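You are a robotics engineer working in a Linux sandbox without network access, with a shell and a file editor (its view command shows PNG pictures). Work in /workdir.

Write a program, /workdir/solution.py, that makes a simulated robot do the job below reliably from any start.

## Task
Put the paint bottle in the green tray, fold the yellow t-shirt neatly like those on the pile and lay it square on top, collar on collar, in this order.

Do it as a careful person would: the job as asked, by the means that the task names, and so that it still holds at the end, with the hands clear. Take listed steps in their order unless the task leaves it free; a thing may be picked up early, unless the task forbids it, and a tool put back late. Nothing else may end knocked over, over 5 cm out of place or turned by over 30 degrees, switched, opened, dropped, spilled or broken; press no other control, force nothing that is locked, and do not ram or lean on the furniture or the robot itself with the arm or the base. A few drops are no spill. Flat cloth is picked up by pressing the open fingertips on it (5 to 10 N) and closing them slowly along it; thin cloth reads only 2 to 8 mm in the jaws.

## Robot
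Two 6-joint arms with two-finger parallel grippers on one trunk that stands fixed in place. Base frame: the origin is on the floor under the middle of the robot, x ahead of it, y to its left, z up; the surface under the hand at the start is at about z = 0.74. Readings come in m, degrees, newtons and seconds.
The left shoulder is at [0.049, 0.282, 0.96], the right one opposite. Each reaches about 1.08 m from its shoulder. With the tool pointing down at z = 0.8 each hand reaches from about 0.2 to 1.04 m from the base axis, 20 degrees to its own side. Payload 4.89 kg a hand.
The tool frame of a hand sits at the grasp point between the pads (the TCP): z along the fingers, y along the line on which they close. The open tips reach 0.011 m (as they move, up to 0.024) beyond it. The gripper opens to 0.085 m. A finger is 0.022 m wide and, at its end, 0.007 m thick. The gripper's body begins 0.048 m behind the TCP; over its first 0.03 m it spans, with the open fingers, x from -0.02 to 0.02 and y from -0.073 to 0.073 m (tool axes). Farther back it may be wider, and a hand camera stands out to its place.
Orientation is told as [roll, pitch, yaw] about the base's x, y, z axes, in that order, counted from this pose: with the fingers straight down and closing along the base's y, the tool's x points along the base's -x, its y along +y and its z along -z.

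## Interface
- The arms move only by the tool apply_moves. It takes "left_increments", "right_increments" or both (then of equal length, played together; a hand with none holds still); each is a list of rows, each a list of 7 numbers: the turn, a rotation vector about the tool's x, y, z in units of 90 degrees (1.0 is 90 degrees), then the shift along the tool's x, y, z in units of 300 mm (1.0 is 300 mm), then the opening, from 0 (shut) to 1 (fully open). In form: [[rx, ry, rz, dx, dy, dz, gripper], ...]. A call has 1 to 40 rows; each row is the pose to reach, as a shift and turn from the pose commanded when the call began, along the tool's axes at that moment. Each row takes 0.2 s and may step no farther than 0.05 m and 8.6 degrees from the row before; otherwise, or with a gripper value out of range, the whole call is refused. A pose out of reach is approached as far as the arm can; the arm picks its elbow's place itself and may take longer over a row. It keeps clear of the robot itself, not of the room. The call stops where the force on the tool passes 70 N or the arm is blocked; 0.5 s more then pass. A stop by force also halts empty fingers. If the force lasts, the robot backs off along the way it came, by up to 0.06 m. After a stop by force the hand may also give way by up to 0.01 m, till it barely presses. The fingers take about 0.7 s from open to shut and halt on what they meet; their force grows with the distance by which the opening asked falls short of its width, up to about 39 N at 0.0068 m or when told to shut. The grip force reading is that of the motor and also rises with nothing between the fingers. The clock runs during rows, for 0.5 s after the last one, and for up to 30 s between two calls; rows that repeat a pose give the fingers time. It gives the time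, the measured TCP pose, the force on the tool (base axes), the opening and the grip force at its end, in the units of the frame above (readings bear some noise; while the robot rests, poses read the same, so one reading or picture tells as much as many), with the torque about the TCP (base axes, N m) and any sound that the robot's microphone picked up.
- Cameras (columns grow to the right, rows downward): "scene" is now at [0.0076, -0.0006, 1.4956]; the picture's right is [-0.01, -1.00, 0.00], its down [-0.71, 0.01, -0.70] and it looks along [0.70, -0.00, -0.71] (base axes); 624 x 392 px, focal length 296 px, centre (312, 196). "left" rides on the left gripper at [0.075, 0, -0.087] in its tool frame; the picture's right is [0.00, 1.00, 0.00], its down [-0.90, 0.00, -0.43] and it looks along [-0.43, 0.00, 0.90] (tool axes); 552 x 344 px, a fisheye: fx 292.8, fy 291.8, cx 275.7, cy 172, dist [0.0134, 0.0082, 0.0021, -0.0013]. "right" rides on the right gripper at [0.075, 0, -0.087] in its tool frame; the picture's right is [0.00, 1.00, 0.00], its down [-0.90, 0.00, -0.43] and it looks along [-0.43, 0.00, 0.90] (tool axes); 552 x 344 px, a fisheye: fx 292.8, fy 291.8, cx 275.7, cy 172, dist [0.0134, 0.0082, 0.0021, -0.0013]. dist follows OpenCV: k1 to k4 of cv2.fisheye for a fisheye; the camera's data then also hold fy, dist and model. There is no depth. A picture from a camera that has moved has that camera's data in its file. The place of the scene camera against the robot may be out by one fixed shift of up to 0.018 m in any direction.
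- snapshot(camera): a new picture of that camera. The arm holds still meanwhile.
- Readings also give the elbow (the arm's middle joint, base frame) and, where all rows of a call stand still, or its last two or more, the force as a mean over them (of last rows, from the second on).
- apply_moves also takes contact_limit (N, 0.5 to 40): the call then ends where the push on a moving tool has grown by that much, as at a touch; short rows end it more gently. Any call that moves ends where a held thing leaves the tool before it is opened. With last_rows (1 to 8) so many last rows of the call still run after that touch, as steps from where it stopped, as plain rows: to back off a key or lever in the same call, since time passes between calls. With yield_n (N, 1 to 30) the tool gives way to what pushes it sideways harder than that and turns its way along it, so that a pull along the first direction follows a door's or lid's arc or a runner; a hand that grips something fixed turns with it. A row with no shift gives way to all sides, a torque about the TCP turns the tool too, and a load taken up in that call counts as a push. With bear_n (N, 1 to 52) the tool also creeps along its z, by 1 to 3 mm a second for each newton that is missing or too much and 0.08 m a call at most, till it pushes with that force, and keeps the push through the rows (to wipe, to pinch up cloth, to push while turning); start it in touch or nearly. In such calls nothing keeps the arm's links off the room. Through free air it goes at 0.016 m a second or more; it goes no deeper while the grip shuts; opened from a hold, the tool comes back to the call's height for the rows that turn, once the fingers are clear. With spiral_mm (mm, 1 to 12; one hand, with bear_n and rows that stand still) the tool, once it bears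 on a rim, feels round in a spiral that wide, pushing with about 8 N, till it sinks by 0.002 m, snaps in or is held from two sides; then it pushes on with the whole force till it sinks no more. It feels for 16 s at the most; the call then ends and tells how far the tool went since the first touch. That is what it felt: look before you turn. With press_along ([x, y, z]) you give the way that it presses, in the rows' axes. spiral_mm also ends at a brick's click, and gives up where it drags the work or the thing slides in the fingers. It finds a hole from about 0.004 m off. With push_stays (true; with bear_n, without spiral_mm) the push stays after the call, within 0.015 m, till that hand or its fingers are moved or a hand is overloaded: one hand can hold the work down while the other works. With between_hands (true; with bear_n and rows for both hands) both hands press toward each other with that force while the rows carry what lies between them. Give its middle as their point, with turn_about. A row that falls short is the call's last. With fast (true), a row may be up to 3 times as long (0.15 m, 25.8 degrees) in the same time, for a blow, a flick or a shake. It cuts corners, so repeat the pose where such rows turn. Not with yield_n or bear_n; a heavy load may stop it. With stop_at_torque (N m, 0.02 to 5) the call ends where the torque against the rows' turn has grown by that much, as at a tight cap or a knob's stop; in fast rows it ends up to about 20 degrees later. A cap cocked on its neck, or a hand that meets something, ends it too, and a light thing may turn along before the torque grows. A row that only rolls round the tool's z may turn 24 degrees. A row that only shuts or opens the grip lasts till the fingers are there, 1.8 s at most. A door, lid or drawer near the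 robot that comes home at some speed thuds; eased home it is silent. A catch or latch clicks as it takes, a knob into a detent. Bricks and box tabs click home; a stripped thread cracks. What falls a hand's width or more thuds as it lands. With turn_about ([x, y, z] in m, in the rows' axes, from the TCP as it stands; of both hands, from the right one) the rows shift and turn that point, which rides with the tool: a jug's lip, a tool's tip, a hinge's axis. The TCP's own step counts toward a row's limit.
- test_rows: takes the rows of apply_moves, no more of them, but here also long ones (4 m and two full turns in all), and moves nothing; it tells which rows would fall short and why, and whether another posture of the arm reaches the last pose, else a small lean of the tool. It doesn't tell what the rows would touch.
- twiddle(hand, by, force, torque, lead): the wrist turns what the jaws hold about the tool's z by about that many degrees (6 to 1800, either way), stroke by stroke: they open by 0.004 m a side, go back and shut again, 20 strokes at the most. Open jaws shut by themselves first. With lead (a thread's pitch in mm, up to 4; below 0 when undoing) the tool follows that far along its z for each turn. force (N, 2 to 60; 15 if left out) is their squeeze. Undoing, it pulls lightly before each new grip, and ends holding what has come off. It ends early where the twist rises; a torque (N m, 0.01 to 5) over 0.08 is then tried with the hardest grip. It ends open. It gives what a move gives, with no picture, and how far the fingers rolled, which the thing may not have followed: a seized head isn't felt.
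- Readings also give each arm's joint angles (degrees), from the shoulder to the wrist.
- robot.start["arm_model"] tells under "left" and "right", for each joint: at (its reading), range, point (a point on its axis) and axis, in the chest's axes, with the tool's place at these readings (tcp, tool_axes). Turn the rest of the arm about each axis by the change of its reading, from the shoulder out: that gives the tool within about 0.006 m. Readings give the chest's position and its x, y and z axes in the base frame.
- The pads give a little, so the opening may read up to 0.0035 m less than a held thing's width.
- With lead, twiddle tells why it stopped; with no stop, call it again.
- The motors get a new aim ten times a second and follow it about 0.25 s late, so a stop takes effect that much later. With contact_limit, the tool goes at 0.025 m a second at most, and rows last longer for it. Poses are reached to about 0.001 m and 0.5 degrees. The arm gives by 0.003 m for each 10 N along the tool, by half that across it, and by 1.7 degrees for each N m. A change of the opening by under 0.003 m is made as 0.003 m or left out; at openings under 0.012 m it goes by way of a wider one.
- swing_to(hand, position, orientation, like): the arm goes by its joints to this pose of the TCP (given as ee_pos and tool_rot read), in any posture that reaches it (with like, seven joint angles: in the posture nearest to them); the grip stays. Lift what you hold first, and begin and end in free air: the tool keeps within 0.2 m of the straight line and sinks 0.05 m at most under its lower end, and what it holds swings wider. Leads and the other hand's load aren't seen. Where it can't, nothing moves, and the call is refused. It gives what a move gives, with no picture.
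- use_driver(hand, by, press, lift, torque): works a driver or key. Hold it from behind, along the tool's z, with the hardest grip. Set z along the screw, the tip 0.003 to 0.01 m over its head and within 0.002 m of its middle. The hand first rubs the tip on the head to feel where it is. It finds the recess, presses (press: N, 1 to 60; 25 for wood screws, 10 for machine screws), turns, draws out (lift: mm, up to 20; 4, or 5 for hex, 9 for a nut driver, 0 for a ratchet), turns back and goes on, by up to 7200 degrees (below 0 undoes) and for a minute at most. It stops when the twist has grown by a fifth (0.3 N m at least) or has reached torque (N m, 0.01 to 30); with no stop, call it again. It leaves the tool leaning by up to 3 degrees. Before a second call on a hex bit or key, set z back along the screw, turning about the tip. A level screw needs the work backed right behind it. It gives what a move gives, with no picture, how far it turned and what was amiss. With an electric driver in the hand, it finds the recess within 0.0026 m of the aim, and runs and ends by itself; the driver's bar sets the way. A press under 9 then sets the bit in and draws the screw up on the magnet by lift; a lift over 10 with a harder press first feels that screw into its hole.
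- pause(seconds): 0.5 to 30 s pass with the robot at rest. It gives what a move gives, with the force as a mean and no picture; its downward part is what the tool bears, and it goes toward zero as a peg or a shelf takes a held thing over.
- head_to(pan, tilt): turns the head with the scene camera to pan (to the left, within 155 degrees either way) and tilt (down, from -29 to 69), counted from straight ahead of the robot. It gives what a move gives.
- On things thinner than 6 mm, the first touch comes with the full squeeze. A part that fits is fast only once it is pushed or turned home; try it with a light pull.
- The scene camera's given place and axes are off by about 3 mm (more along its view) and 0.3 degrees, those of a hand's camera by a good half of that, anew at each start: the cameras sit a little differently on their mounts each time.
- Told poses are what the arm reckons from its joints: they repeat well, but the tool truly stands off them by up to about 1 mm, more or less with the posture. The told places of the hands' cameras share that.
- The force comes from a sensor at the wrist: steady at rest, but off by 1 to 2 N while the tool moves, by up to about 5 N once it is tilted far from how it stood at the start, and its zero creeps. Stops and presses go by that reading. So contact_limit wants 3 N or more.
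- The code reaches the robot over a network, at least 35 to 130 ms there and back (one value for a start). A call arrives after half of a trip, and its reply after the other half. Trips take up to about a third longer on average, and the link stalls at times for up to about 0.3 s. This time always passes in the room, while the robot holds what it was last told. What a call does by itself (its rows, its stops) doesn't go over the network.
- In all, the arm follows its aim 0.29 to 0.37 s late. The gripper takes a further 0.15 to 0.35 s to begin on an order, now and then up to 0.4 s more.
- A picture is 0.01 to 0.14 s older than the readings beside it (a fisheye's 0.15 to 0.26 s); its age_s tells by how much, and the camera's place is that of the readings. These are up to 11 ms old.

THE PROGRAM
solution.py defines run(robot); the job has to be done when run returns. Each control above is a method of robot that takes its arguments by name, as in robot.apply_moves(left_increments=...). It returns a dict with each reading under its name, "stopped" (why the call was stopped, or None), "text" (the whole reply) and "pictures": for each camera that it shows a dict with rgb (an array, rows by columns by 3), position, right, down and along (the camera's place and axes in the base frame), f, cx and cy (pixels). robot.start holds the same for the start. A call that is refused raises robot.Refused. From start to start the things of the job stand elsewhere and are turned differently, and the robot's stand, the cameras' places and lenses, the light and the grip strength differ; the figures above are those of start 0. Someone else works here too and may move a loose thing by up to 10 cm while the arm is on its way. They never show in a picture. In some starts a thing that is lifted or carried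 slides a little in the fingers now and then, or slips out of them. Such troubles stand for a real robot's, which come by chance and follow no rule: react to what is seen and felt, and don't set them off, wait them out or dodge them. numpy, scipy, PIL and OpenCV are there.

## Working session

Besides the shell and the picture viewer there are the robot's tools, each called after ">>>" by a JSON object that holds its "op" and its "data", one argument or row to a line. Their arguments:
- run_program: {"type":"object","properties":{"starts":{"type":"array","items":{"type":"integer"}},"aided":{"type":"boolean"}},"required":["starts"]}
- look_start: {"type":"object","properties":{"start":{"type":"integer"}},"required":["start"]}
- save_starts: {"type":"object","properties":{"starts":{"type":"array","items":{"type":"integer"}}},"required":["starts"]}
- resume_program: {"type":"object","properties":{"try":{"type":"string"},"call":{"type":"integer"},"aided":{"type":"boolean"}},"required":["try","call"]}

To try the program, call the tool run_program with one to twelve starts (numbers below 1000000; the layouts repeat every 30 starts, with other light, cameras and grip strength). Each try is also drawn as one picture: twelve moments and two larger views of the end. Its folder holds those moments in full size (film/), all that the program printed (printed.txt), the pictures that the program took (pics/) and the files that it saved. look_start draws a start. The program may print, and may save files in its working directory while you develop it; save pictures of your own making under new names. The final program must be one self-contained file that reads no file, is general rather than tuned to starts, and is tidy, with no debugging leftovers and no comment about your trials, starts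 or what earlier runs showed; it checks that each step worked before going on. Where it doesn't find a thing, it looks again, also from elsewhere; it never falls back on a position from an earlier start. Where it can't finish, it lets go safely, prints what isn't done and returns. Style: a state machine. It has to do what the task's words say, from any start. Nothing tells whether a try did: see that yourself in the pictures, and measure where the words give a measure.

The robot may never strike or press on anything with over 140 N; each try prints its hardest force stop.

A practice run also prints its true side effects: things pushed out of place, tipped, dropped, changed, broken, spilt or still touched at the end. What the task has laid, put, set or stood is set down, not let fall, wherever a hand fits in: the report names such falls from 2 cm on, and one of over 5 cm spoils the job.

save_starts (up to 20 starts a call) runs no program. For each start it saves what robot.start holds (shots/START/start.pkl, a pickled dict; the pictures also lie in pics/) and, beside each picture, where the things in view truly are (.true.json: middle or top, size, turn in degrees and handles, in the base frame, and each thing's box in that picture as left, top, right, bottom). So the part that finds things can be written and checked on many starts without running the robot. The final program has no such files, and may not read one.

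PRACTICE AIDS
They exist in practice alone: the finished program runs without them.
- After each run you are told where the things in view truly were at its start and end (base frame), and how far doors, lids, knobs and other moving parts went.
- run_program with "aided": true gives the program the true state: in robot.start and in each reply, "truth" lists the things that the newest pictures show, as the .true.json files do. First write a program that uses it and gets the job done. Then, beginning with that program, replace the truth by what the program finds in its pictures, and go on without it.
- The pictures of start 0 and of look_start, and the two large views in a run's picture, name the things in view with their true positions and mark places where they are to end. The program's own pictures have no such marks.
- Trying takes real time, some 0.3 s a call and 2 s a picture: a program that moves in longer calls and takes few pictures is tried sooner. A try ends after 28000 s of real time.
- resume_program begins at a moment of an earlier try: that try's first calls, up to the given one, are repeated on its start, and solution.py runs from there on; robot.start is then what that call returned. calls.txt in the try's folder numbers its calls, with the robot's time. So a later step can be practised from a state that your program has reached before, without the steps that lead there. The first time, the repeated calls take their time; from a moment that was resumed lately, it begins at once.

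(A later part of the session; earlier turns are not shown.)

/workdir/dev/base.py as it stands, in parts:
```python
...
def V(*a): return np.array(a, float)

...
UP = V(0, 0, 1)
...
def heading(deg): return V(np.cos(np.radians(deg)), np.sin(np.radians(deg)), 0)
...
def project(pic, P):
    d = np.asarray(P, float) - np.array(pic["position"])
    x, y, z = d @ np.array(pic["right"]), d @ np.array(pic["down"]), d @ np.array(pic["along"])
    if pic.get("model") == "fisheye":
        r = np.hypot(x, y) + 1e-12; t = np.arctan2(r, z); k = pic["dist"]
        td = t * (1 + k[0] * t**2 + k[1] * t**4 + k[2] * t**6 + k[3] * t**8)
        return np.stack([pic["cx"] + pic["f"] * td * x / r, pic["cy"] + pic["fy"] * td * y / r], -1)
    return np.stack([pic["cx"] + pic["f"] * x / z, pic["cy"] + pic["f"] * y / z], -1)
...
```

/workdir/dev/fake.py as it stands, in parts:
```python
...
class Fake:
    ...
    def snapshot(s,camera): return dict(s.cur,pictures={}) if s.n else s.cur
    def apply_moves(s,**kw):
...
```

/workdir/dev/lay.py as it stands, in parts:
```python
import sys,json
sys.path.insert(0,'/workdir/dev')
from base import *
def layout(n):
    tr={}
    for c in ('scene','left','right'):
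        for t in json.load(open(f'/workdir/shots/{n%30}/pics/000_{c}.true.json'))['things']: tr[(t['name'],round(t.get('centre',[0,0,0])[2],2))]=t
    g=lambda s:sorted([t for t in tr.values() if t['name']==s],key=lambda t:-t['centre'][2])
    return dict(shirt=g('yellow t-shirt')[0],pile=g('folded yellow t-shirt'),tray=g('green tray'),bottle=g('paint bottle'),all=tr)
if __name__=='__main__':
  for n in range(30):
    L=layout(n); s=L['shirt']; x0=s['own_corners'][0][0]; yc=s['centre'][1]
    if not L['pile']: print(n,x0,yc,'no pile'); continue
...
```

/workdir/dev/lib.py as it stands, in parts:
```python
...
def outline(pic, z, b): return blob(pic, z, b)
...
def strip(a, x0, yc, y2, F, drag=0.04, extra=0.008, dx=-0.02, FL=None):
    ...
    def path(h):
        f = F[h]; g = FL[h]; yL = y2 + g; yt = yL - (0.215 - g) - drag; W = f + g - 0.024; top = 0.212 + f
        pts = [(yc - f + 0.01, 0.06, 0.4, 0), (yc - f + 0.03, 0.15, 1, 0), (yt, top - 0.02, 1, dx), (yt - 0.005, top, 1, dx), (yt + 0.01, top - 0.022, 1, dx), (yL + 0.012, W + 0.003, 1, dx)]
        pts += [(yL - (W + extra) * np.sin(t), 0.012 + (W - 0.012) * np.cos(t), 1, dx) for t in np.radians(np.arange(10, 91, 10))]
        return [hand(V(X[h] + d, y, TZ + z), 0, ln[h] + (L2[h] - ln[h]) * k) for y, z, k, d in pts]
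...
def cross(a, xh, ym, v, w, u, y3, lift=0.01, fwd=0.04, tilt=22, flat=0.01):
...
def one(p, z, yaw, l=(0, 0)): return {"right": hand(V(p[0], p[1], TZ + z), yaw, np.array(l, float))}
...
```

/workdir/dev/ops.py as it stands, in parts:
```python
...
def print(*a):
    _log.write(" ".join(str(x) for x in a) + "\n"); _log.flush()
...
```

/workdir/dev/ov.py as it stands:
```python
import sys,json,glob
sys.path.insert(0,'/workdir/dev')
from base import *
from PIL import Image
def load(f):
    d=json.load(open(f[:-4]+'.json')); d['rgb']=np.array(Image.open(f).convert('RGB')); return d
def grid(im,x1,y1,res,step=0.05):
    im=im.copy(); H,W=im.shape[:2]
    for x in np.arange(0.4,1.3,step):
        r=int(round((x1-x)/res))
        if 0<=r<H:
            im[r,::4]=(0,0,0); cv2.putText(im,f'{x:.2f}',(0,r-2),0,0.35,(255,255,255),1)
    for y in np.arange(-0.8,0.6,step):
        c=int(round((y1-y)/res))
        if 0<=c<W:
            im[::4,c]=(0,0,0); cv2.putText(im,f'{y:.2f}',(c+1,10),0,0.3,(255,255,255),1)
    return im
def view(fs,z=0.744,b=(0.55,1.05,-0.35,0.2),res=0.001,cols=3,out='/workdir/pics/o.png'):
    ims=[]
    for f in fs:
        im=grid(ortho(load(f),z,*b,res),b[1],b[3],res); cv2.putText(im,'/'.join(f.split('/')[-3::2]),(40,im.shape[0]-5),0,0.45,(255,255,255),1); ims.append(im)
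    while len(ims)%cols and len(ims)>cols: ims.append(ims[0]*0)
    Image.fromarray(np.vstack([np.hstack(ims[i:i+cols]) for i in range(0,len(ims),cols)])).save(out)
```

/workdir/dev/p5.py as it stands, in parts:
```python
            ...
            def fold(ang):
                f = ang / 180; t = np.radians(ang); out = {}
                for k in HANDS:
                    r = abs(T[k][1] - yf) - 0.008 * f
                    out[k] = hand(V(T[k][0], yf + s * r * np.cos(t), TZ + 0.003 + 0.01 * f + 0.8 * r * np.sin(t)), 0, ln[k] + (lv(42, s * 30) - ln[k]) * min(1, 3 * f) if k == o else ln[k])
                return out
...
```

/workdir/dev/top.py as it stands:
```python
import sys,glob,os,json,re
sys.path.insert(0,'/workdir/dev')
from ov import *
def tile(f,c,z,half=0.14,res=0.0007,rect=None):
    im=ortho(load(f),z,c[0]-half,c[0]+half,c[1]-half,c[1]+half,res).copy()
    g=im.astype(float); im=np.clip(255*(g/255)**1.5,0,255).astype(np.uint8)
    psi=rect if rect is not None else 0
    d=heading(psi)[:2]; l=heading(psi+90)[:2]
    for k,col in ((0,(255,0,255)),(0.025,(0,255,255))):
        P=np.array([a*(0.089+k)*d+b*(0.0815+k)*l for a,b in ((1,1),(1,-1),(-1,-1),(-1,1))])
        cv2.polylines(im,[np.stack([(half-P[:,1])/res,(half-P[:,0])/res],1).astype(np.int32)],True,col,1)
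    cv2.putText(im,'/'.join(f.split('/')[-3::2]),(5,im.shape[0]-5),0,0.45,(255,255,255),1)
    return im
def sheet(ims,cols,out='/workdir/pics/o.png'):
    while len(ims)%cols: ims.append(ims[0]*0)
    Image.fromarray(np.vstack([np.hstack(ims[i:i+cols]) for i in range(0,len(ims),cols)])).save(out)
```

```bash
cd /workdir && python3 - <<'E'
import sys; sys.path.insert(0,'dev')
from top import *
ims=[]
for s in range(1444,1775,30):
    fs=sorted(glob.glob(f'runs/019_start{s}/pics/*right.png'))
    ims.append(tile(fs[3],(1.03,-.48),0.76,half=.125,res=.0008,rect=-2))
    print(s,[l.strip() for l in open(f'runs/019_start{s}/log.txt') if 'pose' in l],[re.search(r'r \[.*F(\[.*?\])',l)[1] for l in open(f'runs/019_start{s}/log.txt') if l.startswith('slid')])
sheet(ims,6)
E
```

```text
1444 ['pose [ 0.661 -0.085] -2.6 edge -2.4 axis 1.6 len 0.187 w 0.156 0.176', 'pose [ 0.962 -0.477] -1.5 edge -0.1 axis 0.1 len 0.17 w 0.166 0.176'] ['[-3.7, 0.7, 9.2]', '[-2.9, 0.4, 6.7]', '[0.3, 2.7, 8.3]']
1474 ['pose [ 0.661 -0.088] -0.3 edge -1.3 axis 1.3 len 0.191 w 0.157 0.185', 'pose [ 0.955 -0.483] -2.5 edge -1.2 axis 1.0 len 0.196 w 0.156 0.187'] ['[-4.4, 2.1, 10.3]', '[-3.6, 1.5, 9.0]', '[-0.7, 2.7, 6.2]']
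1504 ['bottle t 6.1 stopped in row 4 (right hand): the held thing left the tool; the commanded pose is now the measured one | l [0.5502, 0.4501, 0.9998] [0.1, 0.1, -0.1] F[-0.6, 0.2, 0.3] gap 0.0509 f0.0 | r [0.8185, -0.2391, 0.8448] [-0.2, -25.1, 12.7] F[1.0, 0.8, -1.6] gap 0.0252 f26.0', 'pose [ 0.608 -0.032] -12.3 edge 11.2 axis -12.6 len 0.252 w 0.178 0.17', 'pose [ 0.997 -0.524] 13.2 edge 3.5 axis 2.3 len 0.18 w 0.153 0.168'] ['[-2.7, 1.2, 6.5]', '[-1.8, 1.6, 4.7]', '[0.8, 6.1, 8.5]']
1534 ['pose [ 0.616 -0.076] -0.5 edge 4.6 axis -4.7 len 0.21 w 0.175 0.157', 'pose [ 0.969 -0.498] 0.4 edge 1.7 axis -1.1 len 0.175 w 0.157 0.167'] ['[-3.9, 1.3, 8.5]', '[-2.8, 1.2, 6.4]', '[-0.5, 4.0, 8.9]']
1564 ['pose [ 0.644 -0.098] 2.5 edge 0.2 axis 0.6 len 0.183 w 0.171 0.182', 'pose [ 0.958 -0.483] -1.3 edge 0.3 axis -0.0 len 0.173 w 0.174 0.18'] ['[-5.0, 2.3, 11.1]', '[-4.5, 2.0, 10.4]', '[-0.4, 4.8, 10.8]']
1594 ['pose [ 0.636 -0.09 ] -1.8 edge -0.9 axis 0.4 len 0.188 w 0.167 0.179', 'pose [ 0.951 -0.479] -3.1 edge -1.0 axis 1.1 len 0.188 w 0.167 0.178'] ['[-5.9, 3.3, 12.1]', '[-5.7, 2.1, 10.9]', '[-1.8, 5.9, 12.6]']
1624 ['pose [ 0.672 -0.095] -0.8 edge -1.0 axis 0.8 len 0.179 w 0.162 0.195', 'pose [ 0.959 -0.479] -1.5 edge -0.1 axis 0.1 len 0.177 w 0.165 0.194'] ['[-5.0, 3.7, 10.5]', '[-4.7, 3.6, 9.2]', '[-0.7, 5.8, 10.2]']
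1654 ['pose [ 0.661 -0.093] 1.2 edge -1.0 axis 1.5 len 0.19 w 0.161 0.196', 'pose [ 0.961 -0.481] -1.1 edge -0.2 axis 0.3 len 0.181 w 0.166 0.195'] ['[-3.1, 0.9, 8.2]', '[-3.2, 1.5, 8.9]', '[0.5, 2.6, 7.8]']
1684 ['pose [ 0.641 -0.088] -1.6 edge 0.1 axis -0.6 len 0.181 w 0.165 0.183', 'pose [ 0.958 -0.482] -1.3 edge 0.1 axis 0.2 len 0.17 w 0.166 0.181'] ['[-4.9, 1.4, 12.1]', '[-4.5, 1.6, 9.9]', '[-1.5, 3.3, 10.9]']
1714 ['pose [ 0.653 -0.084] -1.8 edge -1.3 axis 1.1 len 0.188 w 0.152 0.162', 'pose [ 0.956 -0.479] -2.0 edge -0.7 axis 0.7 len 0.187 w 0.152 0.16'] ['[-5.2, 1.5, 9.9]', '[-5.0, 1.4, 9.7]', '[-0.9, 4.2, 10.2]']
1744 ['pose [ 0.642 -0.095] 1.1 edge -2.7 axis 3.1 len 0.182 w 0.164 0.156', 'pose [ 0.954 -0.481] -2.9 edge -1.9 axis 1.6 len 0.178 w 0.164 0.154'] ['[-4.2, 0.6, 10.6]', '[-3.5, 1.6, 10.0]', '[0.0, 3.5, 8.7]']
1774 ['pose [ 0.639 -0.09 ] -0.3 edge -1.4 axis 1.3 len 0.18 w 0.157 0.173', 'pose [ 0.96 -0.48] -0.5 edge -0.4 axis 0.7 len 0.166 w 0.163 0.176'] ['[-3.2, 2.1, 8.8]', '[-2.9, 1.9, 8.1]', '[0.3, 4.1, 9.0]']
```

View /workdir/pics/o.png

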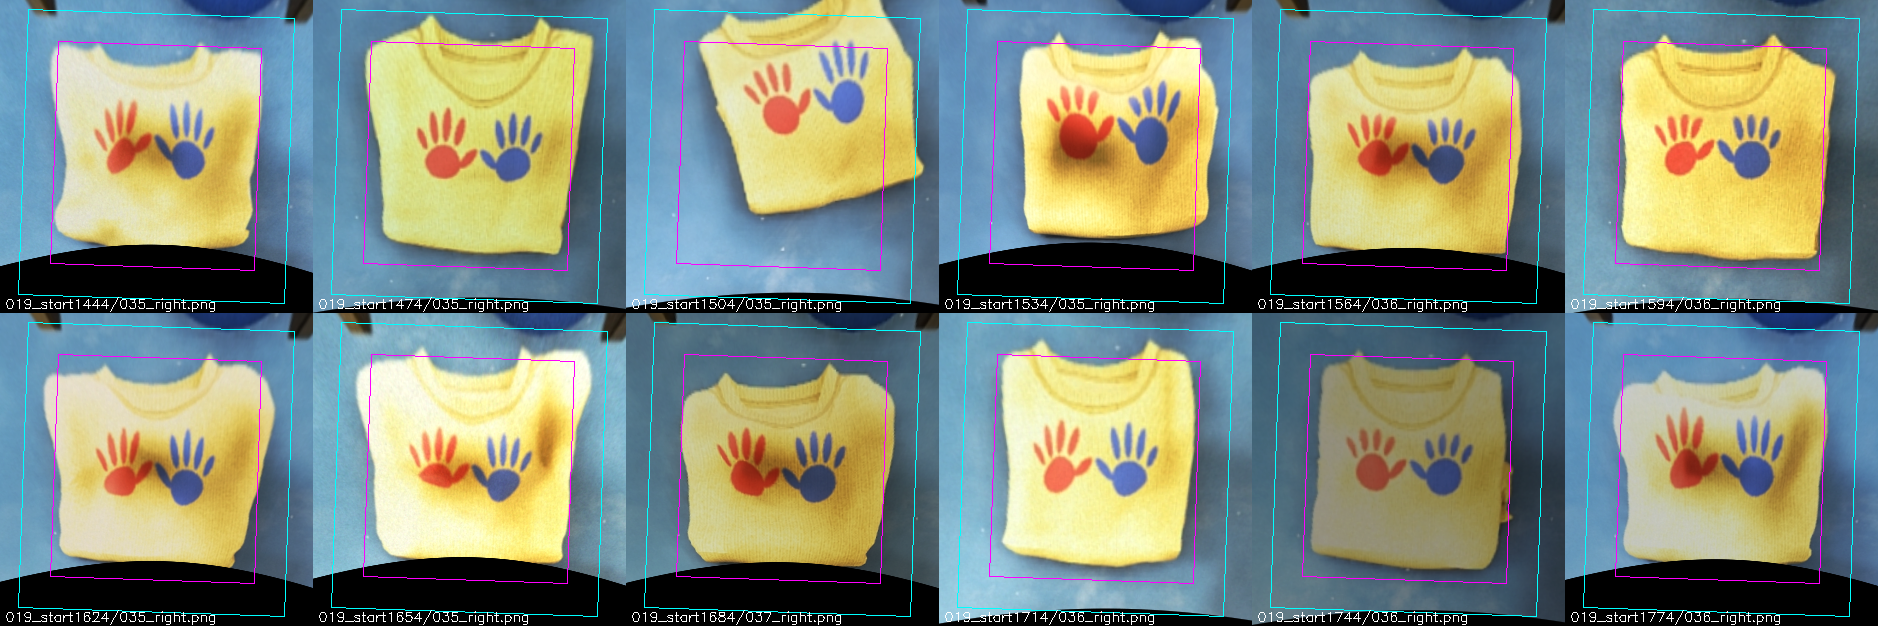

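```bash
cd /workdir
python3 - <<'E'
import sys; sys.path.insert(0,'dev')
from top import *
from lay import layout
# side view of bottle with height marks
f=sorted(glob.glob('runs/019_start1504/pics/*right.png'))[-1]; p=load(f)
Y,Z=np.meshgrid(np.arange(-.227+.04,-.227-.04,-.0004),np.arange(.85,.73,-.0004))
uv=project(p,np.stack([np.full_like(Y,.826),Y,Z],-1)).astype(np.float32)
a=cv2.remap(p['rgb'],uv[...,0]-.5,uv[...,1]-.5,cv2.INTER_CUBIC)
for z in np.arange(.74,.85,.01): r=int((.85-z)/.0004); a[r,:20]=0; cv2.putText(a,'%.2f'%z,(20,r+3),0,.3,(0,0,0))
ims=[np.pad(a,((0,300-a.shape[0]),(0,100),(0,0)))[:300,:300]]
for n in range(30):
    L=layout(n)
    if not L['pile']: continue
    P=L['pile'][0]; p=load(f'shots/{n}/pics/000_right.png'); C=V(*P['centre']); psi=P['yaw']+90
    d=heading(psi); l=heading(psi+90); U,W=np.meshgrid(np.arange(.12,-.12,-.0008),np.arange(.12,-.12,-.0008),indexing='ij')
    uv=project(p,C+.008*UP+U[...,None]*d+W[...,None]*l).astype(np.float32)
    im=cv2.remap(p['rgb'],uv[...,0]-.5,uv[...,1]-.5,cv2.INTER_CUBIC)[:300,:300].copy()
    if (im.max(2)<70).mean()>.03: continue
    cv2.rectangle(im,(int((.12-.0815)/.0008),int((.12-.089)/.0008)),(int((.12+.0815)/.0008),int((.12+.089)/.0008)),(255,0,255)); cv2.putText(im,str(n)+' '+str(np.round(np.array(p['position'])-C,2)),(3,12),0,.4,(255,255,255))
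    ims.append(im)
sheet(ims[:10],5); print(len(ims)); print(layout(4)['pile'][0]); print(layout(4)['bottle'][0]); print(layout(4)['tray'])
E
```

```text
12
{'name': 'folded yellow t-shirt', 'centre': [0.808, -0.48, 0.77], 'size': [0.163, 0.178, 0.02], 'yaw': -92.0, 'tilt': 0, 'foot_top_z': [0.76, 0.78], 'box': [163, 230, 234, 303]}
{'name': 'paint bottle', 'centre': [0.827, -0.309, 0.79], 'size': [0.038, 0.038, 0.1], 'yaw': -105.0, 'tilt': 0, 'foot_top_z': [0.74, 0.84], 'box': [273, 262, 296, 314]}
[{'name': 'green tray', 'centre': [0.765, 0.2, 0.75], 'size': [0.11, 0.15, 0.02], 'yaw': -84.0, 'tilt': 0, 'foot_top_z': [0.74, 0.76], 'box': [487, 198, 543, 264]}]
```

View /workdir/pics/o.png

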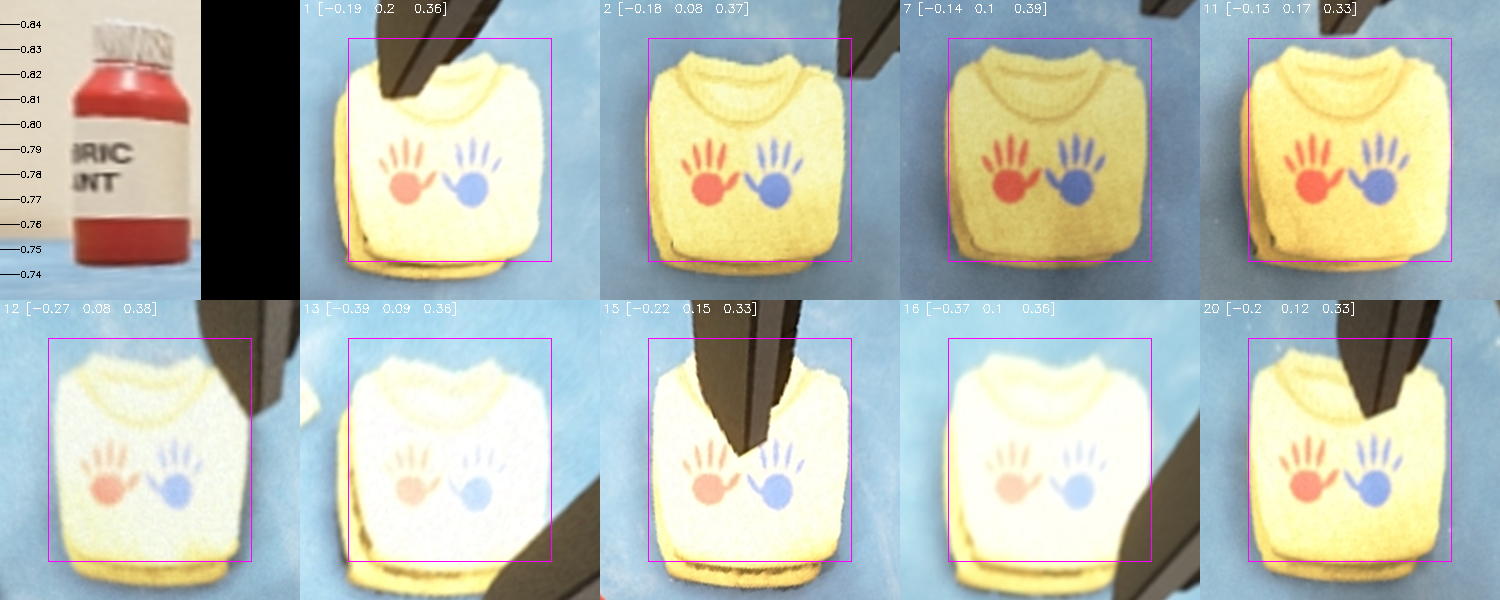

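```bash
mkdir -p /workdir/src && cd /workdir && grep -h "^pinched" runs/01[789]*/log.txt | grep -o "gap 0.0[01][0-9]* f[0-9.]*" | awk '{print $2}' | sort -n | awk '{a[NR]=$1} END{print NR, a[1],a[2],a[5],a[int(NR/2)],a[NR-3],a[NR]}'
cat > src/a_base.py <<'E'
"""Put the paint bottle in the green tray, fold the yellow t-shirt and lay it on the pile.

The shirt stays face up throughout. Both hands fold its sides under, then its lower half. The
right hand slides the packet behind the pile's collar end and draws it up onto the pile by its
fold. Each state of the job begins with a look at what the state before it has left.
"""
from collections import Counter
from typing import NamedTuple

import cv2
import numpy as np
from scipy.spatial.transform import Rotation

UP = np.array([0.0, 0.0, 1.0])
TABLE = 0.74

HANDS = ("left", "right")
SIDE = {"left": 1, "right": -1}
ARM_BASE = {hand: np.array([0.06, 0.42 * SIDE[hand], 0.96]) for hand in HANDS}
ARM_SPAN = 0.808
WRIST_RANGE = 168
TOOL_DOWN = np.diag([-1.0, 1.0, -1.0])
CAMERA_IN_TOOL = np.array([0.075, 0.0, -0.087])
OPEN = 0.085
TRAVEL_HEIGHT = TABLE + 0.19


class Setback(Exception):
    """A step went wrong in a way that a new look and another try may mend."""


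class Impasse(Exception):
    """The job cannot go on."""


# ------------------------------------------------------------------------------------- geometry

def heading(degrees):
    return np.array([np.cos(np.radians(degrees)), np.sin(np.radians(degrees)), 0.0])


def bearing(vector):
    return np.degrees(np.arctan2(vector[1], vector[0]))


def wrap(degrees):
    return (degrees + 180) % 360 - 180


def distance(a, b):
    return np.hypot(a[0] - b[0], a[1] - b[1])


class Place(NamedTuple):
    """A frame on the table: u runs along its yaw, v to the left of that."""
    x: float
    y: float
    yaw: float = 0.0

    def at(self, u=0.0, v=0.0, height=0.0):
        origin = np.array([self.x, self.y, TABLE + height])
        return origin + u * heading(self.yaw) + v * heading(self.yaw + 90)

    def moved(self, u=0.0, v=0.0):
        return Place(*self.at(u, v)[:2], self.yaw)

    def local(self, point):
        offset = np.array([point[0] - self.x, point[1] - self.y, 0.0])
        return offset @ heading(self.yaw), offset @ heading(self.yaw + 90)


class Pose(NamedTuple):
    """A hand's pose. The yaw is not wrapped, so it also tells which way the wrist is wound.

    The lean is a level vector: the fingers are tipped toward it by its length in degrees.
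    """
    tcp: np.ndarray
    yaw: float
    lean: np.ndarray
    gap: float

    @property
    def axes(self):
        tip_over = Rotation.from_rotvec(np.radians(np.cross(self.lean, UP)))
        return (tip_over * Rotation.from_euler("z", self.yaw, degrees=True)).as_matrix() @ TOOL_DOWN

    @property
    def tip(self):
        return self.tcp + finger_length(self.gap) * self.axes[:, 2]

    def shifted(self, offset):
        return self._replace(tcp=self.tcp + offset)

    def withdrawn(self, length):
        return self.shifted(-length * self.axes[:, 2])

    def opened(self, gap):
        return self._replace(gap=gap)

    def toward(self, other, share):
        return Pose(*(a + share * (b - a) for a, b in zip(self, other)))


def finger_length(gap):
    """How far the finger ends reach beyond the TCP."""
    return 0.024 - 2.65 * max(0.0, gap - 0.015) ** 2


def tips_at(point, yaw, lean, gap=0.0):
    """The pose that has the finger ends' middle over a point and their lowest edge at its height."""
    pose = Pose(point, yaw, lean, gap).withdrawn(finger_length(gap))
    slope = np.abs(pose.axes[2])
    return pose.shifted((0.011 * slope[0] + 0.007 * slope[1]) * UP)


def azimuth(hand, point):
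    return bearing(point - ARM_BASE[hand])


def outward(hand, point, lean, aside=15):
    """Yaw and lean with the fingers tipped away from the shoulder and the camera on top."""
    direction = azimuth(hand, point) + SIDE[hand] * aside
    return direction - SIDE[hand] * 180, lean * heading(direction)


def reaches(hand, pose):
    """Whether the upper arm and forearm span the way to the first wrist joint."""
    fingers = pose.axes[:, 2]
    wrist = pose.tcp - 0.242 * fingers - ARM_BASE[hand]
    swing = np.degrees(np.arcsin(min(1.0, 0.134 / np.hypot(*wrist[:2]))))
    across = heading(bearing(wrist) + SIDE[hand] * swing + 90)
    link = np.cross(fingers, across)
    joint = wrist - 0.1 * link / np.linalg.norm(link) + SIDE[hand] * 0.134 * across
    return np.linalg.norm(joint) <= ARM_SPAN


def first_in_reach(hand, paths):
    """The first of some lists of poses that the hand reaches throughout, or None."""
    return next((path for path in paths if all(reaches(hand, pose) for pose in path)), None)


# ----------------------------------------------------------------------------------------- arms

class Arms:
    """Plays paths of absolute poses through the robot's relative rows."""

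    def __init__(self, robot):
        self.robot = robot
        self.reading = robot.start
        self.pose = {}
        for hand in HANDS:
            self.pose[hand] = Pose(UP, 0.0, 0 * UP, min(OPEN, self.gap(hand)))
            self.measure(hand)

    def gap(self, hand):
        return self.reading[hand + "_finger_gap"]

    def measure(self, hand):
        """Take the measured pose for the commanded one."""
        turn = Rotation.from_euler("xyz", self.reading[hand + "_tool_rot"], degrees=True)
        fingers = turn.apply(-UP)
        lean = np.degrees(np.arccos(min(1.0, -fingers[2]))) * heading(bearing(fingers))
        level = Rotation.from_rotvec(np.radians(np.cross(UP, lean))) * turn
        old = self.pose[hand]
        yaw = old.yaw + wrap(bearing(level.apply(heading(0))) - old.yaw)
        self.pose[hand] = Pose(np.array(self.reading[hand + "_ee_pos"]), yaw, lean, old.gap)

    def row(self, hand, pose):
        start = self.pose[hand]
        turn = Rotation.from_matrix(start.axes.T @ pose.axes).as_rotvec() / (np.pi / 2)
        shift = start.axes.T @ (pose.tcp - start.tcp) / 0.3
        return [float(x) for x in (*turn, *shift, np.clip(pose.gap / OPEN, 0, 1))]

    def move(self, *legs, step=0.045, turn=8.0, **options):
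        """Go through legs, each {hand: pose}. Returns why the move was stopped, or None."""
        now = {hand: self.pose[hand] for hand in HANDS if any(hand in leg for leg in legs)}
        path = []
        for leg in legs:
            goal = {**now, **leg}
            rows = max(max(np.linalg.norm(goal[h].tcp - now[h].tcp) / step,
                           (abs(goal[h].yaw - now[h].yaw) + np.linalg.norm(goal[h].lean - now[h].lean)) / turn)
                       for h in now)
            rows = max(1, int(np.ceil(rows)))
            path += [{h: now[h].toward(goal[h], (k + 1) / rows) for h in now} for k in range(rows)]
            now = goal
        for first in range(0, len(path), 40):
            part = path[first:first + 40]
            increments = {h + "_increments": [self.row(h, poses[h]) for poses in part] for h in now}
            self.reading = self.robot.apply_moves(**increments, **options)
            self.pose.update(part[-1])
            if self.reading["stopped"] or "bear_n" in options:
                for hand in now:
                    self.measure(hand)
            if self.reading["stopped"]:
                return self.reading["stopped"]
        return None

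    def go(self, *legs, **options):
        """A move that is meant to run to its end."""
        stopped = self.move(*legs, **options)
        if stopped:
            raise Setback(stopped)

    def raised(self, hand):
        pose = self.pose[hand]
        return pose.shifted(max(0.0, TRAVEL_HEIGHT - pose.tcp[2]) * UP)

    def parked(self, hand):
        spot = np.array([0.55, 0.5 * SIDE[hand], TABLE + 0.26])
        yaw = np.clip(self.pose[hand].yaw, -130, 130)
        return Pose(spot, yaw, 0 * UP, self.pose[hand].gap)

    def travel(self, hand, pose):
        """Bring one empty hand to a pose in free air, over the things, with the other out of its way."""
        other = HANDS[hand == "left"]
        legs = [{h: self.raised(h) for h in HANDS}]
        if distance(self.pose[other].tcp, self.parked(other).tcp) > 0.02:
            legs.append({other: self.parked(other)})
        legs.append({hand: pose.shifted(max(0.0, TRAVEL_HEIGHT - pose.tcp[2]) * UP)})
        self.go(*legs, *[{hand: pose}] * 2)

    def picture(self, camera):
        self.robot.pause(seconds=0.5)
        self.reading = self.robot.snapshot(camera=camera)
        if camera in HANDS:
            self.measure(camera)
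        return self.reading["pictures"][camera]

    def look_down(self, hand, spot, height):
        """A picture from as nearly above a spot as the hand can bring its camera."""
        spot = Place(spot[0], spot[1]).at()
        for short in np.arange(0.0, 0.8, 0.01):
            camera = spot + height * UP - short * heading(azimuth(hand, spot))
            pose = Pose(camera, *outward(hand, spot, 15 + np.degrees(np.arctan2(short, height))), OPEN)
            pose = pose.shifted(-pose.axes @ CAMERA_IN_TOOL)
            if reaches(hand, pose):
                self.travel(hand, pose)
                return self.picture(hand)
        raise Impasse("a thing is too far away to look at")

    def press(self, poses, force):
        """Come down on cloth at poses that just touch it, and bear on it."""
        self.go(*[{h: pose.shifted(rise * UP) for h, pose in poses.items()} for rise in (0.05, 0.015, 0.0)])
        self.go(*[poses] * 3, bear_n=force)

    def pinch(self, poses, drift=0 * UP):
        """Press the open fingertips on cloth and close them along it, their middle going by drift."""
        self.press(poses, PINCH_FORCE)
        for _ in range(2):
            start = {h: self.pose[h].opened(min(poses[h].gap, self.gap(h))) for h in poses}
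            rows = int(max(pose.gap for pose in start.values()) / 0.006) + 1
            legs = [{h: closing(pose, min(1.0, k / rows), drift).shifted(0.0002 * k * pose.axes[:, 1])
                     for h, pose in start.items()} for k in range(1, rows + 3)]
            if not self.move(*legs, bear_n=PINCH_FORCE):
                break
            drift = 0 * UP
        if not all(self.holds_cloth(hand) for hand in poses):
            raise Setback("the fingers did not catch the cloth")

    def holds_cloth(self, hand):
        return 0.0015 < self.gap(hand) < 0.02

    def release(self, hands, back, gap=0.04):
        """Open the fingers while they draw back out of the fold that they have laid, then rise."""
        start = {hand: self.pose[hand] for hand in hands}
        stages = [(1 / 3, 0.001), (2 / 3, 0.002), (1, 0.003), (1, 0.005), (1, 0.008), (1, 0.06)]
        self.go(*[{h: pose.shifted(share * back + rise * UP).opened(share * gap) for h, pose in start.items()}
                  for share, rise in stages], step=0.025)


PINCH_FORCE = 6


def closing(pose, share, drift):
    """The pose with the fingers shut by a share and their ends kept at the same depth."""
    gap = pose.gap * (1 - share)
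    return pose.opened(gap).withdrawn(finger_length(gap) - finger_length(pose.gap)).shifted(share * drift)


E
cat > src/b_see.py <<'E'
# ------------------------------------------------------------------------------------ perception

def mirrored(half):
    return np.array(half + [(u, -v) for u, v in reversed(half)])


# Outlines as (u, v). The shirt's and the strip's start at the hem, the others at their middle.
COLLAR = [(0.345, 0.055), (0.356, 0.047), (0.343, 0.025)]
SHIRT = mirrored([(0.0, 0.135), (0.204, 0.135), (0.190, 0.172), (0.266, 0.215), (0.336, 0.08)] + COLLAR)
STRIP = mirrored([(0.0, 0.078), (0.337, 0.073)] + COLLAR)
PACKET = mirrored([(-0.086, 0.068), (-0.074, 0.079), (0.064, 0.081), (0.078, 0.066)])
TRAY = mirrored([(-0.075, 0.055), (0.075, 0.055)])
PILE_HEIGHT = 0.04
PACKET_HEIGHT = 0.015

# The bottle's parts from the foot up: heights and radii at both ends, and whether the part is red.
BOTTLE_RADIUS = 0.019
BOTTLE_PARTS = [((0.0, 0.019), (0.019, 0.019), True), ((0.019, 0.06), (0.019, 0.019), False),
                ((0.06, 0.071), (0.019, 0.019), True), ((0.071, 0.08), (0.019, 0.014), True),
                ((0.08, 0.1), (0.015, 0.015), False)]


def project(picture, points):
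    offset = points - np.array(picture["position"])
    x, y, z = (offset @ np.array(picture[axis]) for axis in ("right", "down", "along"))
    if picture.get("model") == "fisheye":
        radius = np.hypot(x, y) + 1e-9
        angle = np.arctan2(radius, z)
        scale = angle * np.polyval([*picture["dist"][::-1], 1.0], angle ** 2) / radius
    else:
        scale = 1 / np.maximum(z, 1e-3)
    column = picture["cx"] + picture["f"] * x * scale
    row = picture["cy"] + picture.get("fy", picture["f"]) * y * scale
    return (column - 0.5).astype(np.float32), (row - 0.5).astype(np.float32)


class TopView:
    """A picture redrawn on a square of a level plane, with rows along u and columns along v."""

    def __init__(self, picture, place, half, height, pixel=0.002):
        self.place, self.pixel, self.middle = place, pixel, int(round(half / pixel))
        steps = (np.arange(2 * self.middle + 1) - self.middle) * pixel
        self.u, self.v = np.meshgrid(steps, steps, indexing="ij")
        points = place.at(self.u[..., None], self.v[..., None], height)
        smooth = cv2.GaussianBlur(np.asarray(picture["rgb"], np.float32), (0, 0), 0.7)
        red, green, blue = cv2.split(cv2.remap(smooth, *project(picture, points), cv2.INTER_LINEAR))
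        self.redness, self.blueness = red - green, blue - red
        self.red = (red > 1.25 * green + 10) & (red > 1.25 * blue + 10) & (green - blue < 0.4 * (red - green))
        self.green = (green > red + 25) & (green > blue + 15)
        self.table = (blue > red + 12) & (blue > 60) & ~self.green
        light = np.median(blue[self.table]) if self.table.any() else 150
        self.cloth = (red > blue - 4) & (red > 0.9 * green) & (green > 0.78 * red) & (red > 0.7 * light)

    def spot(self, row, column):
        return self.place.moved((row - self.middle) * self.pixel, (column - self.middle) * self.pixel)

    def fill(self, points, half):
        """A mask of the given half width in pixels with a polygon of (u, v) about its middle."""
        corners = np.round((points[:, ::-1] / self.pixel + half) * 16).astype(np.int32)
        return cv2.fillPoly(np.zeros((2 * half + 1,) * 2, np.uint8), [corners], 1, shift=4)

    def peak(self, evidence, template, allowed=True):
        response = cv2.filter2D(evidence, -1, template, borderType=cv2.BORDER_CONSTANT) * allowed
        row, column = np.unravel_index(np.argmax(response), response.shape)
        return float(response[row, column]), self.spot(row, column)

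    def match(self, inside, outline, yaws, slack, allowed=True):
        """Fit an outline to the border between a mask and the table. Gives (score up to 1, place)."""
        evidence = inside.astype(np.float32) - self.table
        half = int((np.linalg.norm(outline, axis=1).max() + 3 * slack) / self.pixel)

        def attempt(yaw):
            turn = Rotation.from_euler("z", yaw - self.place.yaw, degrees=True).as_matrix()[:2, :2]
            mask = self.fill(outline @ turn.T, half)
            depth = (cv2.distanceTransform(mask, cv2.DIST_L2, 5)
                     - cv2.distanceTransform(1 - mask, cv2.DIST_L2, 5)) * self.pixel / slack
            template = depth * np.exp(-depth ** 2 / 2)
            score, spot = self.peak(evidence, template / np.abs(template).sum(), allowed)
            return score, spot._replace(yaw=wrap(yaw))

        coarse = max(attempt(yaw) for yaw in yaws)[1].yaw
        near = [attempt(coarse + turn) for turn in range(-5, 6)]
        curve = np.polyfit(range(-5, 6), [score for score, _ in near], 2)
        return attempt(coarse + np.clip(-curve[1] / (2 * curve[0]), -5, 5)) if curve[0] < 0 else max(near)


def below_camera(picture):
    return Place(*picture["position"][:2])


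def find_shirt(picture, outline=SHIRT):
    """The place of the hem's middle, with the yaw toward the collar."""
    view = TopView(picture, below_camera(picture), 0.6, 0.004, 0.003)
    middle = outline[:, 0].max() / 2
    rough = view.match(view.cloth, outline - (middle, 0), range(0, 360, 6), 0.012)[1]
    view = TopView(picture, rough, 0.28, 0.004)
    score, shirt = view.match(view.cloth, outline - (middle, 0), [rough.yaw], 0.008)
    return shirt.moved(-middle) if score > 0.6 else None


def find_strip(picture, expected):
    """The shirt with its sides folded under, placed like the flat one."""
    middle = STRIP[:, 0].max() / 2
    view = TopView(picture, expected.moved(middle), 0.3, 0.01)
    score, strip = view.match(view.cloth, STRIP - (middle, 0), expected.yaw + np.arange(-15, 16, 5), 0.011)
    return strip.moved(-middle) if score > 0.55 else None


def find_print(picture, near, height):
    """The middle between the red and the blue hand, with the yaw toward the collar."""
    view = TopView(picture, near, 0.07, height)
    on_cloth = cv2.morphologyEx(view.cloth.astype(np.uint8), cv2.MORPH_CLOSE, np.ones((21, 21))) > 0
    palm = cv2.getStructuringElement(cv2.MORPH_ELLIPSE, (11, 11)).astype(np.float32)
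    central = on_cloth & (np.hypot(view.u, view.v) < 0.062)
    (red_score, red), (blue_score, blue) = (view.peak(tint, palm / palm.sum(), central)
                                            for tint in (view.redness, view.blueness))
    if min(red_score, blue_score) < 15 or not 0.035 < distance(red, blue) < 0.065:
        return None
    return Place(*(red.at() + blue.at())[:2] / 2, wrap(bearing(red.at() - blue.at()) - 90))


def find_folded(picture, height, near=None, within=0.6, not_at=None):
    """The middle of a folded shirt whose top is at a height, with the yaw toward the collar."""
    view = TopView(picture, near or below_camera(picture), within + 0.14, height, 0.003)
    allowed = np.hypot(view.u, view.v) < within
    if not_at:
        u, v = view.place.local(not_at)
        allowed &= np.hypot(view.u - u, view.v - v) > 0.13
    rough = view.match(view.cloth, PACKET, range(0, 180, 6), 0.012, allowed)[1]
    mark = find_print(picture, rough, height)
    if mark is None:
        return None
    view = TopView(picture, rough._replace(yaw=mark.yaw), 0.14, height, 0.001)
    score, folded = view.match(view.cloth, PACKET, mark.yaw + np.arange(-12, 13, 4), 0.011)
    return folded if score > 0.55 else None


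def find_tray(picture, least=0.6):
    """The tray's middle, with the yaw along its long side."""
    view = TopView(picture, below_camera(picture), 0.7, 0.014, 0.003)
    score, tray = view.match(view.green, TRAY, range(0, 180, 8), 0.008)
    return tray if score > least else None


class Bottle(NamedTuple):
    """The bottle's middle; if it lies, the yaw points to its cap."""
    place: Place
    upright: bool


def bottle_parts(picture, bottle, height):
    """The outlines of the bottle's parts as seen on a level plane, farthest first."""
    camera = np.array(picture["position"])
    along, across = (UP, heading(bottle.place.yaw)) if bottle.upright else (heading(bottle.place.yaw), UP)
    foot = bottle.place.at() if bottle.upright else bottle.place.at(-0.05, 0, BOTTLE_RADIUS)
    angles = np.linspace(0, 2 * np.pi, 20, endpoint=False)[:, None]
    ring = np.cos(angles) * across + np.sin(angles) * np.cross(along, across)
    parts = []
    for ends, radii, red in BOTTLE_PARTS:
        rays = np.vstack([foot + end * along + radius * ring for end, radius in zip(ends, radii)]) - camera
        flat = camera + rays * (TABLE + height - camera[2]) / rays[:, 2:] - bottle.place.at()
        hull = cv2.convexHull(flat[:, :2].astype(np.float32))[:, 0]
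        parts.append((np.linalg.norm(rays.mean(axis=0)), hull, red))
    return [part[1:] for part in sorted(parts, key=lambda part: -part[0])]


def match_bottle(picture, guess, within):
    """Shift a guess to where the bottle's red and white parts fit best. Gives (score up to 1, bottle)."""
    height = 0.06 if guess.upright else BOTTLE_RADIUS
    view = TopView(picture, guess.place._replace(yaw=0.0), within + 0.08, height, 0.0015)
    parts = bottle_parts(picture, guess, height)
    half = int((max(np.abs(hull).max() for hull, _ in parts) + 0.01) / view.pixel)
    red, whole = np.zeros((2, 2 * half + 1, 2 * half + 1), np.uint8)
    for hull, is_red in parts:
        mask = view.fill(hull, half)
        red[mask > 0] = is_red
        whole |= mask
    template = (2.0 * red - cv2.dilate(whole, np.ones((11, 11)))) / max(1, red.sum())
    score, spot = view.peak(view.red.astype(np.float32), template, np.hypot(view.u, view.v) < within)
    return score, guess._replace(place=spot._replace(yaw=guess.place.yaw))


def find_bottle(picture, near=None, within=0.6):
    view = TopView(picture, near or below_camera(picture), within, 0.04)
    merged = cv2.dilate(view.red.astype(np.uint8), np.ones((7, 7)))
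    _, _, stats, middles = cv2.connectedComponentsWithStats(merged)
    fits = [(0.0, None)]
    for area, (column, row) in zip(stats[1:, cv2.CC_STAT_AREA], middles[1:]):
        if 100 < area < 2000:
            spot = view.spot(row, column)
            guesses = [Bottle(spot, True)] + [Bottle(spot._replace(yaw=yaw), False) for yaw in range(0, 360, 10)]
            for upright in (True, False):
                rough = max(match_bottle(picture, guess, 0.06) for guess in guesses if guess.upright == upright)
                fits.append(match_bottle(picture, rough[1], 0.01))
    score, bottle = max(fits, key=lambda fit: fit[0])
    return bottle if score > 0.55 else None


E
cat > dev/tsee.py <<'E'
import sys,time,pickle,json
sys.path.insert(0,'/workdir/dev')
from lay import layout
from ov import load
exec(open('/workdir/src/a_base.py').read()+open('/workdir/src/b_see.py').read())
log=[]
_m=TopView.match
def m(s,*a,**k): r=_m(s,*a,**k); log.append(round(r[0],2)); return r
TopView.match=m
_b=match_bottle
def match_bottle(p,g,w):
    r=_b(p,g,w)
    if w==0.01: log.append(('U' if g.upright else 'L')+'%.2f'%r[0])
    return r
def err(p,t,yaw=None,mod=360):
    if p is None: return 'None'
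    return '%+.0f %+.0f'%((p.x-t[0])*1e3,(p.y-t[1])*1e3)+('' if yaw is None else ' %+.1f'%((p.yaw-yaw+mod/2)%mod-mod/2))
if __name__=='__main__':
  for n in map(int,sys.argv[1:]):
    L=layout(n)
    for cam in ('left','right'):
        p=load(f'/workdir/shots/{n}/pics/000_{cam}.png'); t0=time.time(); out=[]
        def rep(k,e): out.append(f'{k} {e} {log[-6:] if k=="B" else log[-1]}'); log.clear()
        s=L['shirt']; rep('S',err(find_shirt(p),(s['own_corners'][0][0],s['centre'][1]),0))
        if cam=='left' and L['tray']: rep('T',err(find_tray(p),L['tray'][0]['centre'],L['tray'][0]['yaw']+90,180))
        if cam=='right':
            if L['pile']: rep('P',err(find_folded(p,.032),L['pile'][0]['centre'],L['pile'][0]['yaw']+90))
            if L['bottle']: b=find_bottle(p); rep('B',err(b and b.place,L['bottle'][0]['centre'])+(' lying' if b and not b.upright else ''))
        print(n,cam[0],' | '.join(out).replace("'",''),'%.1fs'%(time.time()-t0))
E
python3 dev/tsee.py $(seq 0 14)
```

```text
149 0.0031 0.0031 0.0032 0.0054 0.0084 0.0089
0 l S +1 +1 -0.0 0.77 | T +0 -1 -0.4 0.92 0.9s
0 r S +1 -0 +0.2 0.84 | P -6 +5 -1.2 0.84 | B None [U0.25, L0.26, U0.43, L0.39, U0.19, L0.17] 1.9s
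1 l S -3 +5 -0.1 0.76 | T -0 -1 +0.3 0.95 0.9s
1 r S -2 -0 +0.2 0.84 | P -10 +8 +1.9 0.82 | B None [U0.51, L0.21, U0.17, L0.14, U0.54, L0.42] 1.8s
2 l S -2 -1 +0.2 0.81 | T +2 +0 +0.2 0.83 0.9s
2 r S -0 -6 +0.3 0.77 | P -6 +3 -0.0 0.89 | B -2 +0 [U0.25, L0.26, U0.63, L0.20, U0.64, L0.48] 1.8s
3 l S -2 -1 +0.1 0.8 | T +1 -2 +0.4 0.91 0.9s
3 r S +1 +1 -0.1 0.83 | P None 0.68 | B None [U0.54, L0.22, U0.53, L0.44] 1.4s
4 l S -1 +4 +0.2 0.82 | T +3 +3 -0.5 0.91 0.8s
4 r S -4 -0 +0.6 0.78 | P None 0.57 | B +2 +3 [U0.70, L0.22, U0.69, L0.54] 1.4s
5 l S -4 +4 -0.0 0.76 | T -1 +1 -0.5 0.87 0.8s
5 r S None 0.19 | B None [] 0.5s
6 l S -4 +3 -0.0 0.78 | T -0 -1 -1.6 0.77 0.8s
6 r S -1 -3 -0.2 0.81 | P -14 +6 -3.5 0.74 | B None [U0.46, L0.35, U0.22, L0.19] 1.5s
7 l S -2 +0 -0.0 0.69 | T +2 +0 -0.5 0.93 0.8s
7 r S +1 -5 +0.0 0.86 | P -3 +1 -0.0 0.93 | B None [U0.40, L0.26, U0.11, L0.29, U0.15, L0.15] 1.7s
8 l S -7 +4 +0.1 0.67 | T -2 +1 -0.3 0.91 0.8s
8 r S -6 -5 +0.1 0.79 | P None 0.62 | B -1 -1 [U0.58, L0.21, U0.61, L0.47] 1.4s
9 l S -3 -1 -0.3 0.65 | T +0 -2 +0.2 0.85 0.8s
9 r S -0 -1 +0.2 0.68 | P None 0.66 | B +3 +1 [U0.60, L0.24, U0.59, L0.46] 1.4s
10 l S -3 +1 +0.2 0.81 | T -2 -1 +0.2 0.88 0.8s
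10 r S +0 -3 -0.0 0.78 | P -10 +5 -10.8 0.67 | B +3 +2 [U0.57, L0.35] 1.4s
11 l S -1 -1 +0.2 0.87 | T -1 -2 +1.0 0.95 0.8s
11 r S -1 -0 +0.2 0.74 | P -2 +0 +1.7 0.84 | B None [U0.42, L0.29, U0.25, L0.27] 1.6s
12 l S +0 -1 +0.3 0.74 | T +1 -2 -0.8 0.84 0.8s
12 r S -3 -3 +0.2 0.8 | P -9 +5 -5.5 0.77 | B +0 +2 [U0.63, L0.20, U0.64, L0.47] 1.5s
13 l S -2 -1 +0.1 0.84 | T -1 -2 +0.6 0.92 0.8s
13 r S -2 -6 -0.1 0.82 | P -15 +0 -1.0 0.71 | B +0 -2 [U0.64, L0.22, U0.64, L0.46] 1.6s
14 l S -2 +2 +0.2 0.63 | T +1 -1 +0.0 0.83 0.8s
14 r S -3 -2 -0.0 0.84 | P -12 +8 +0.8 0.62 | B +1 +1 [U0.59, L0.20, U0.59, L0.48] 1.5s
```

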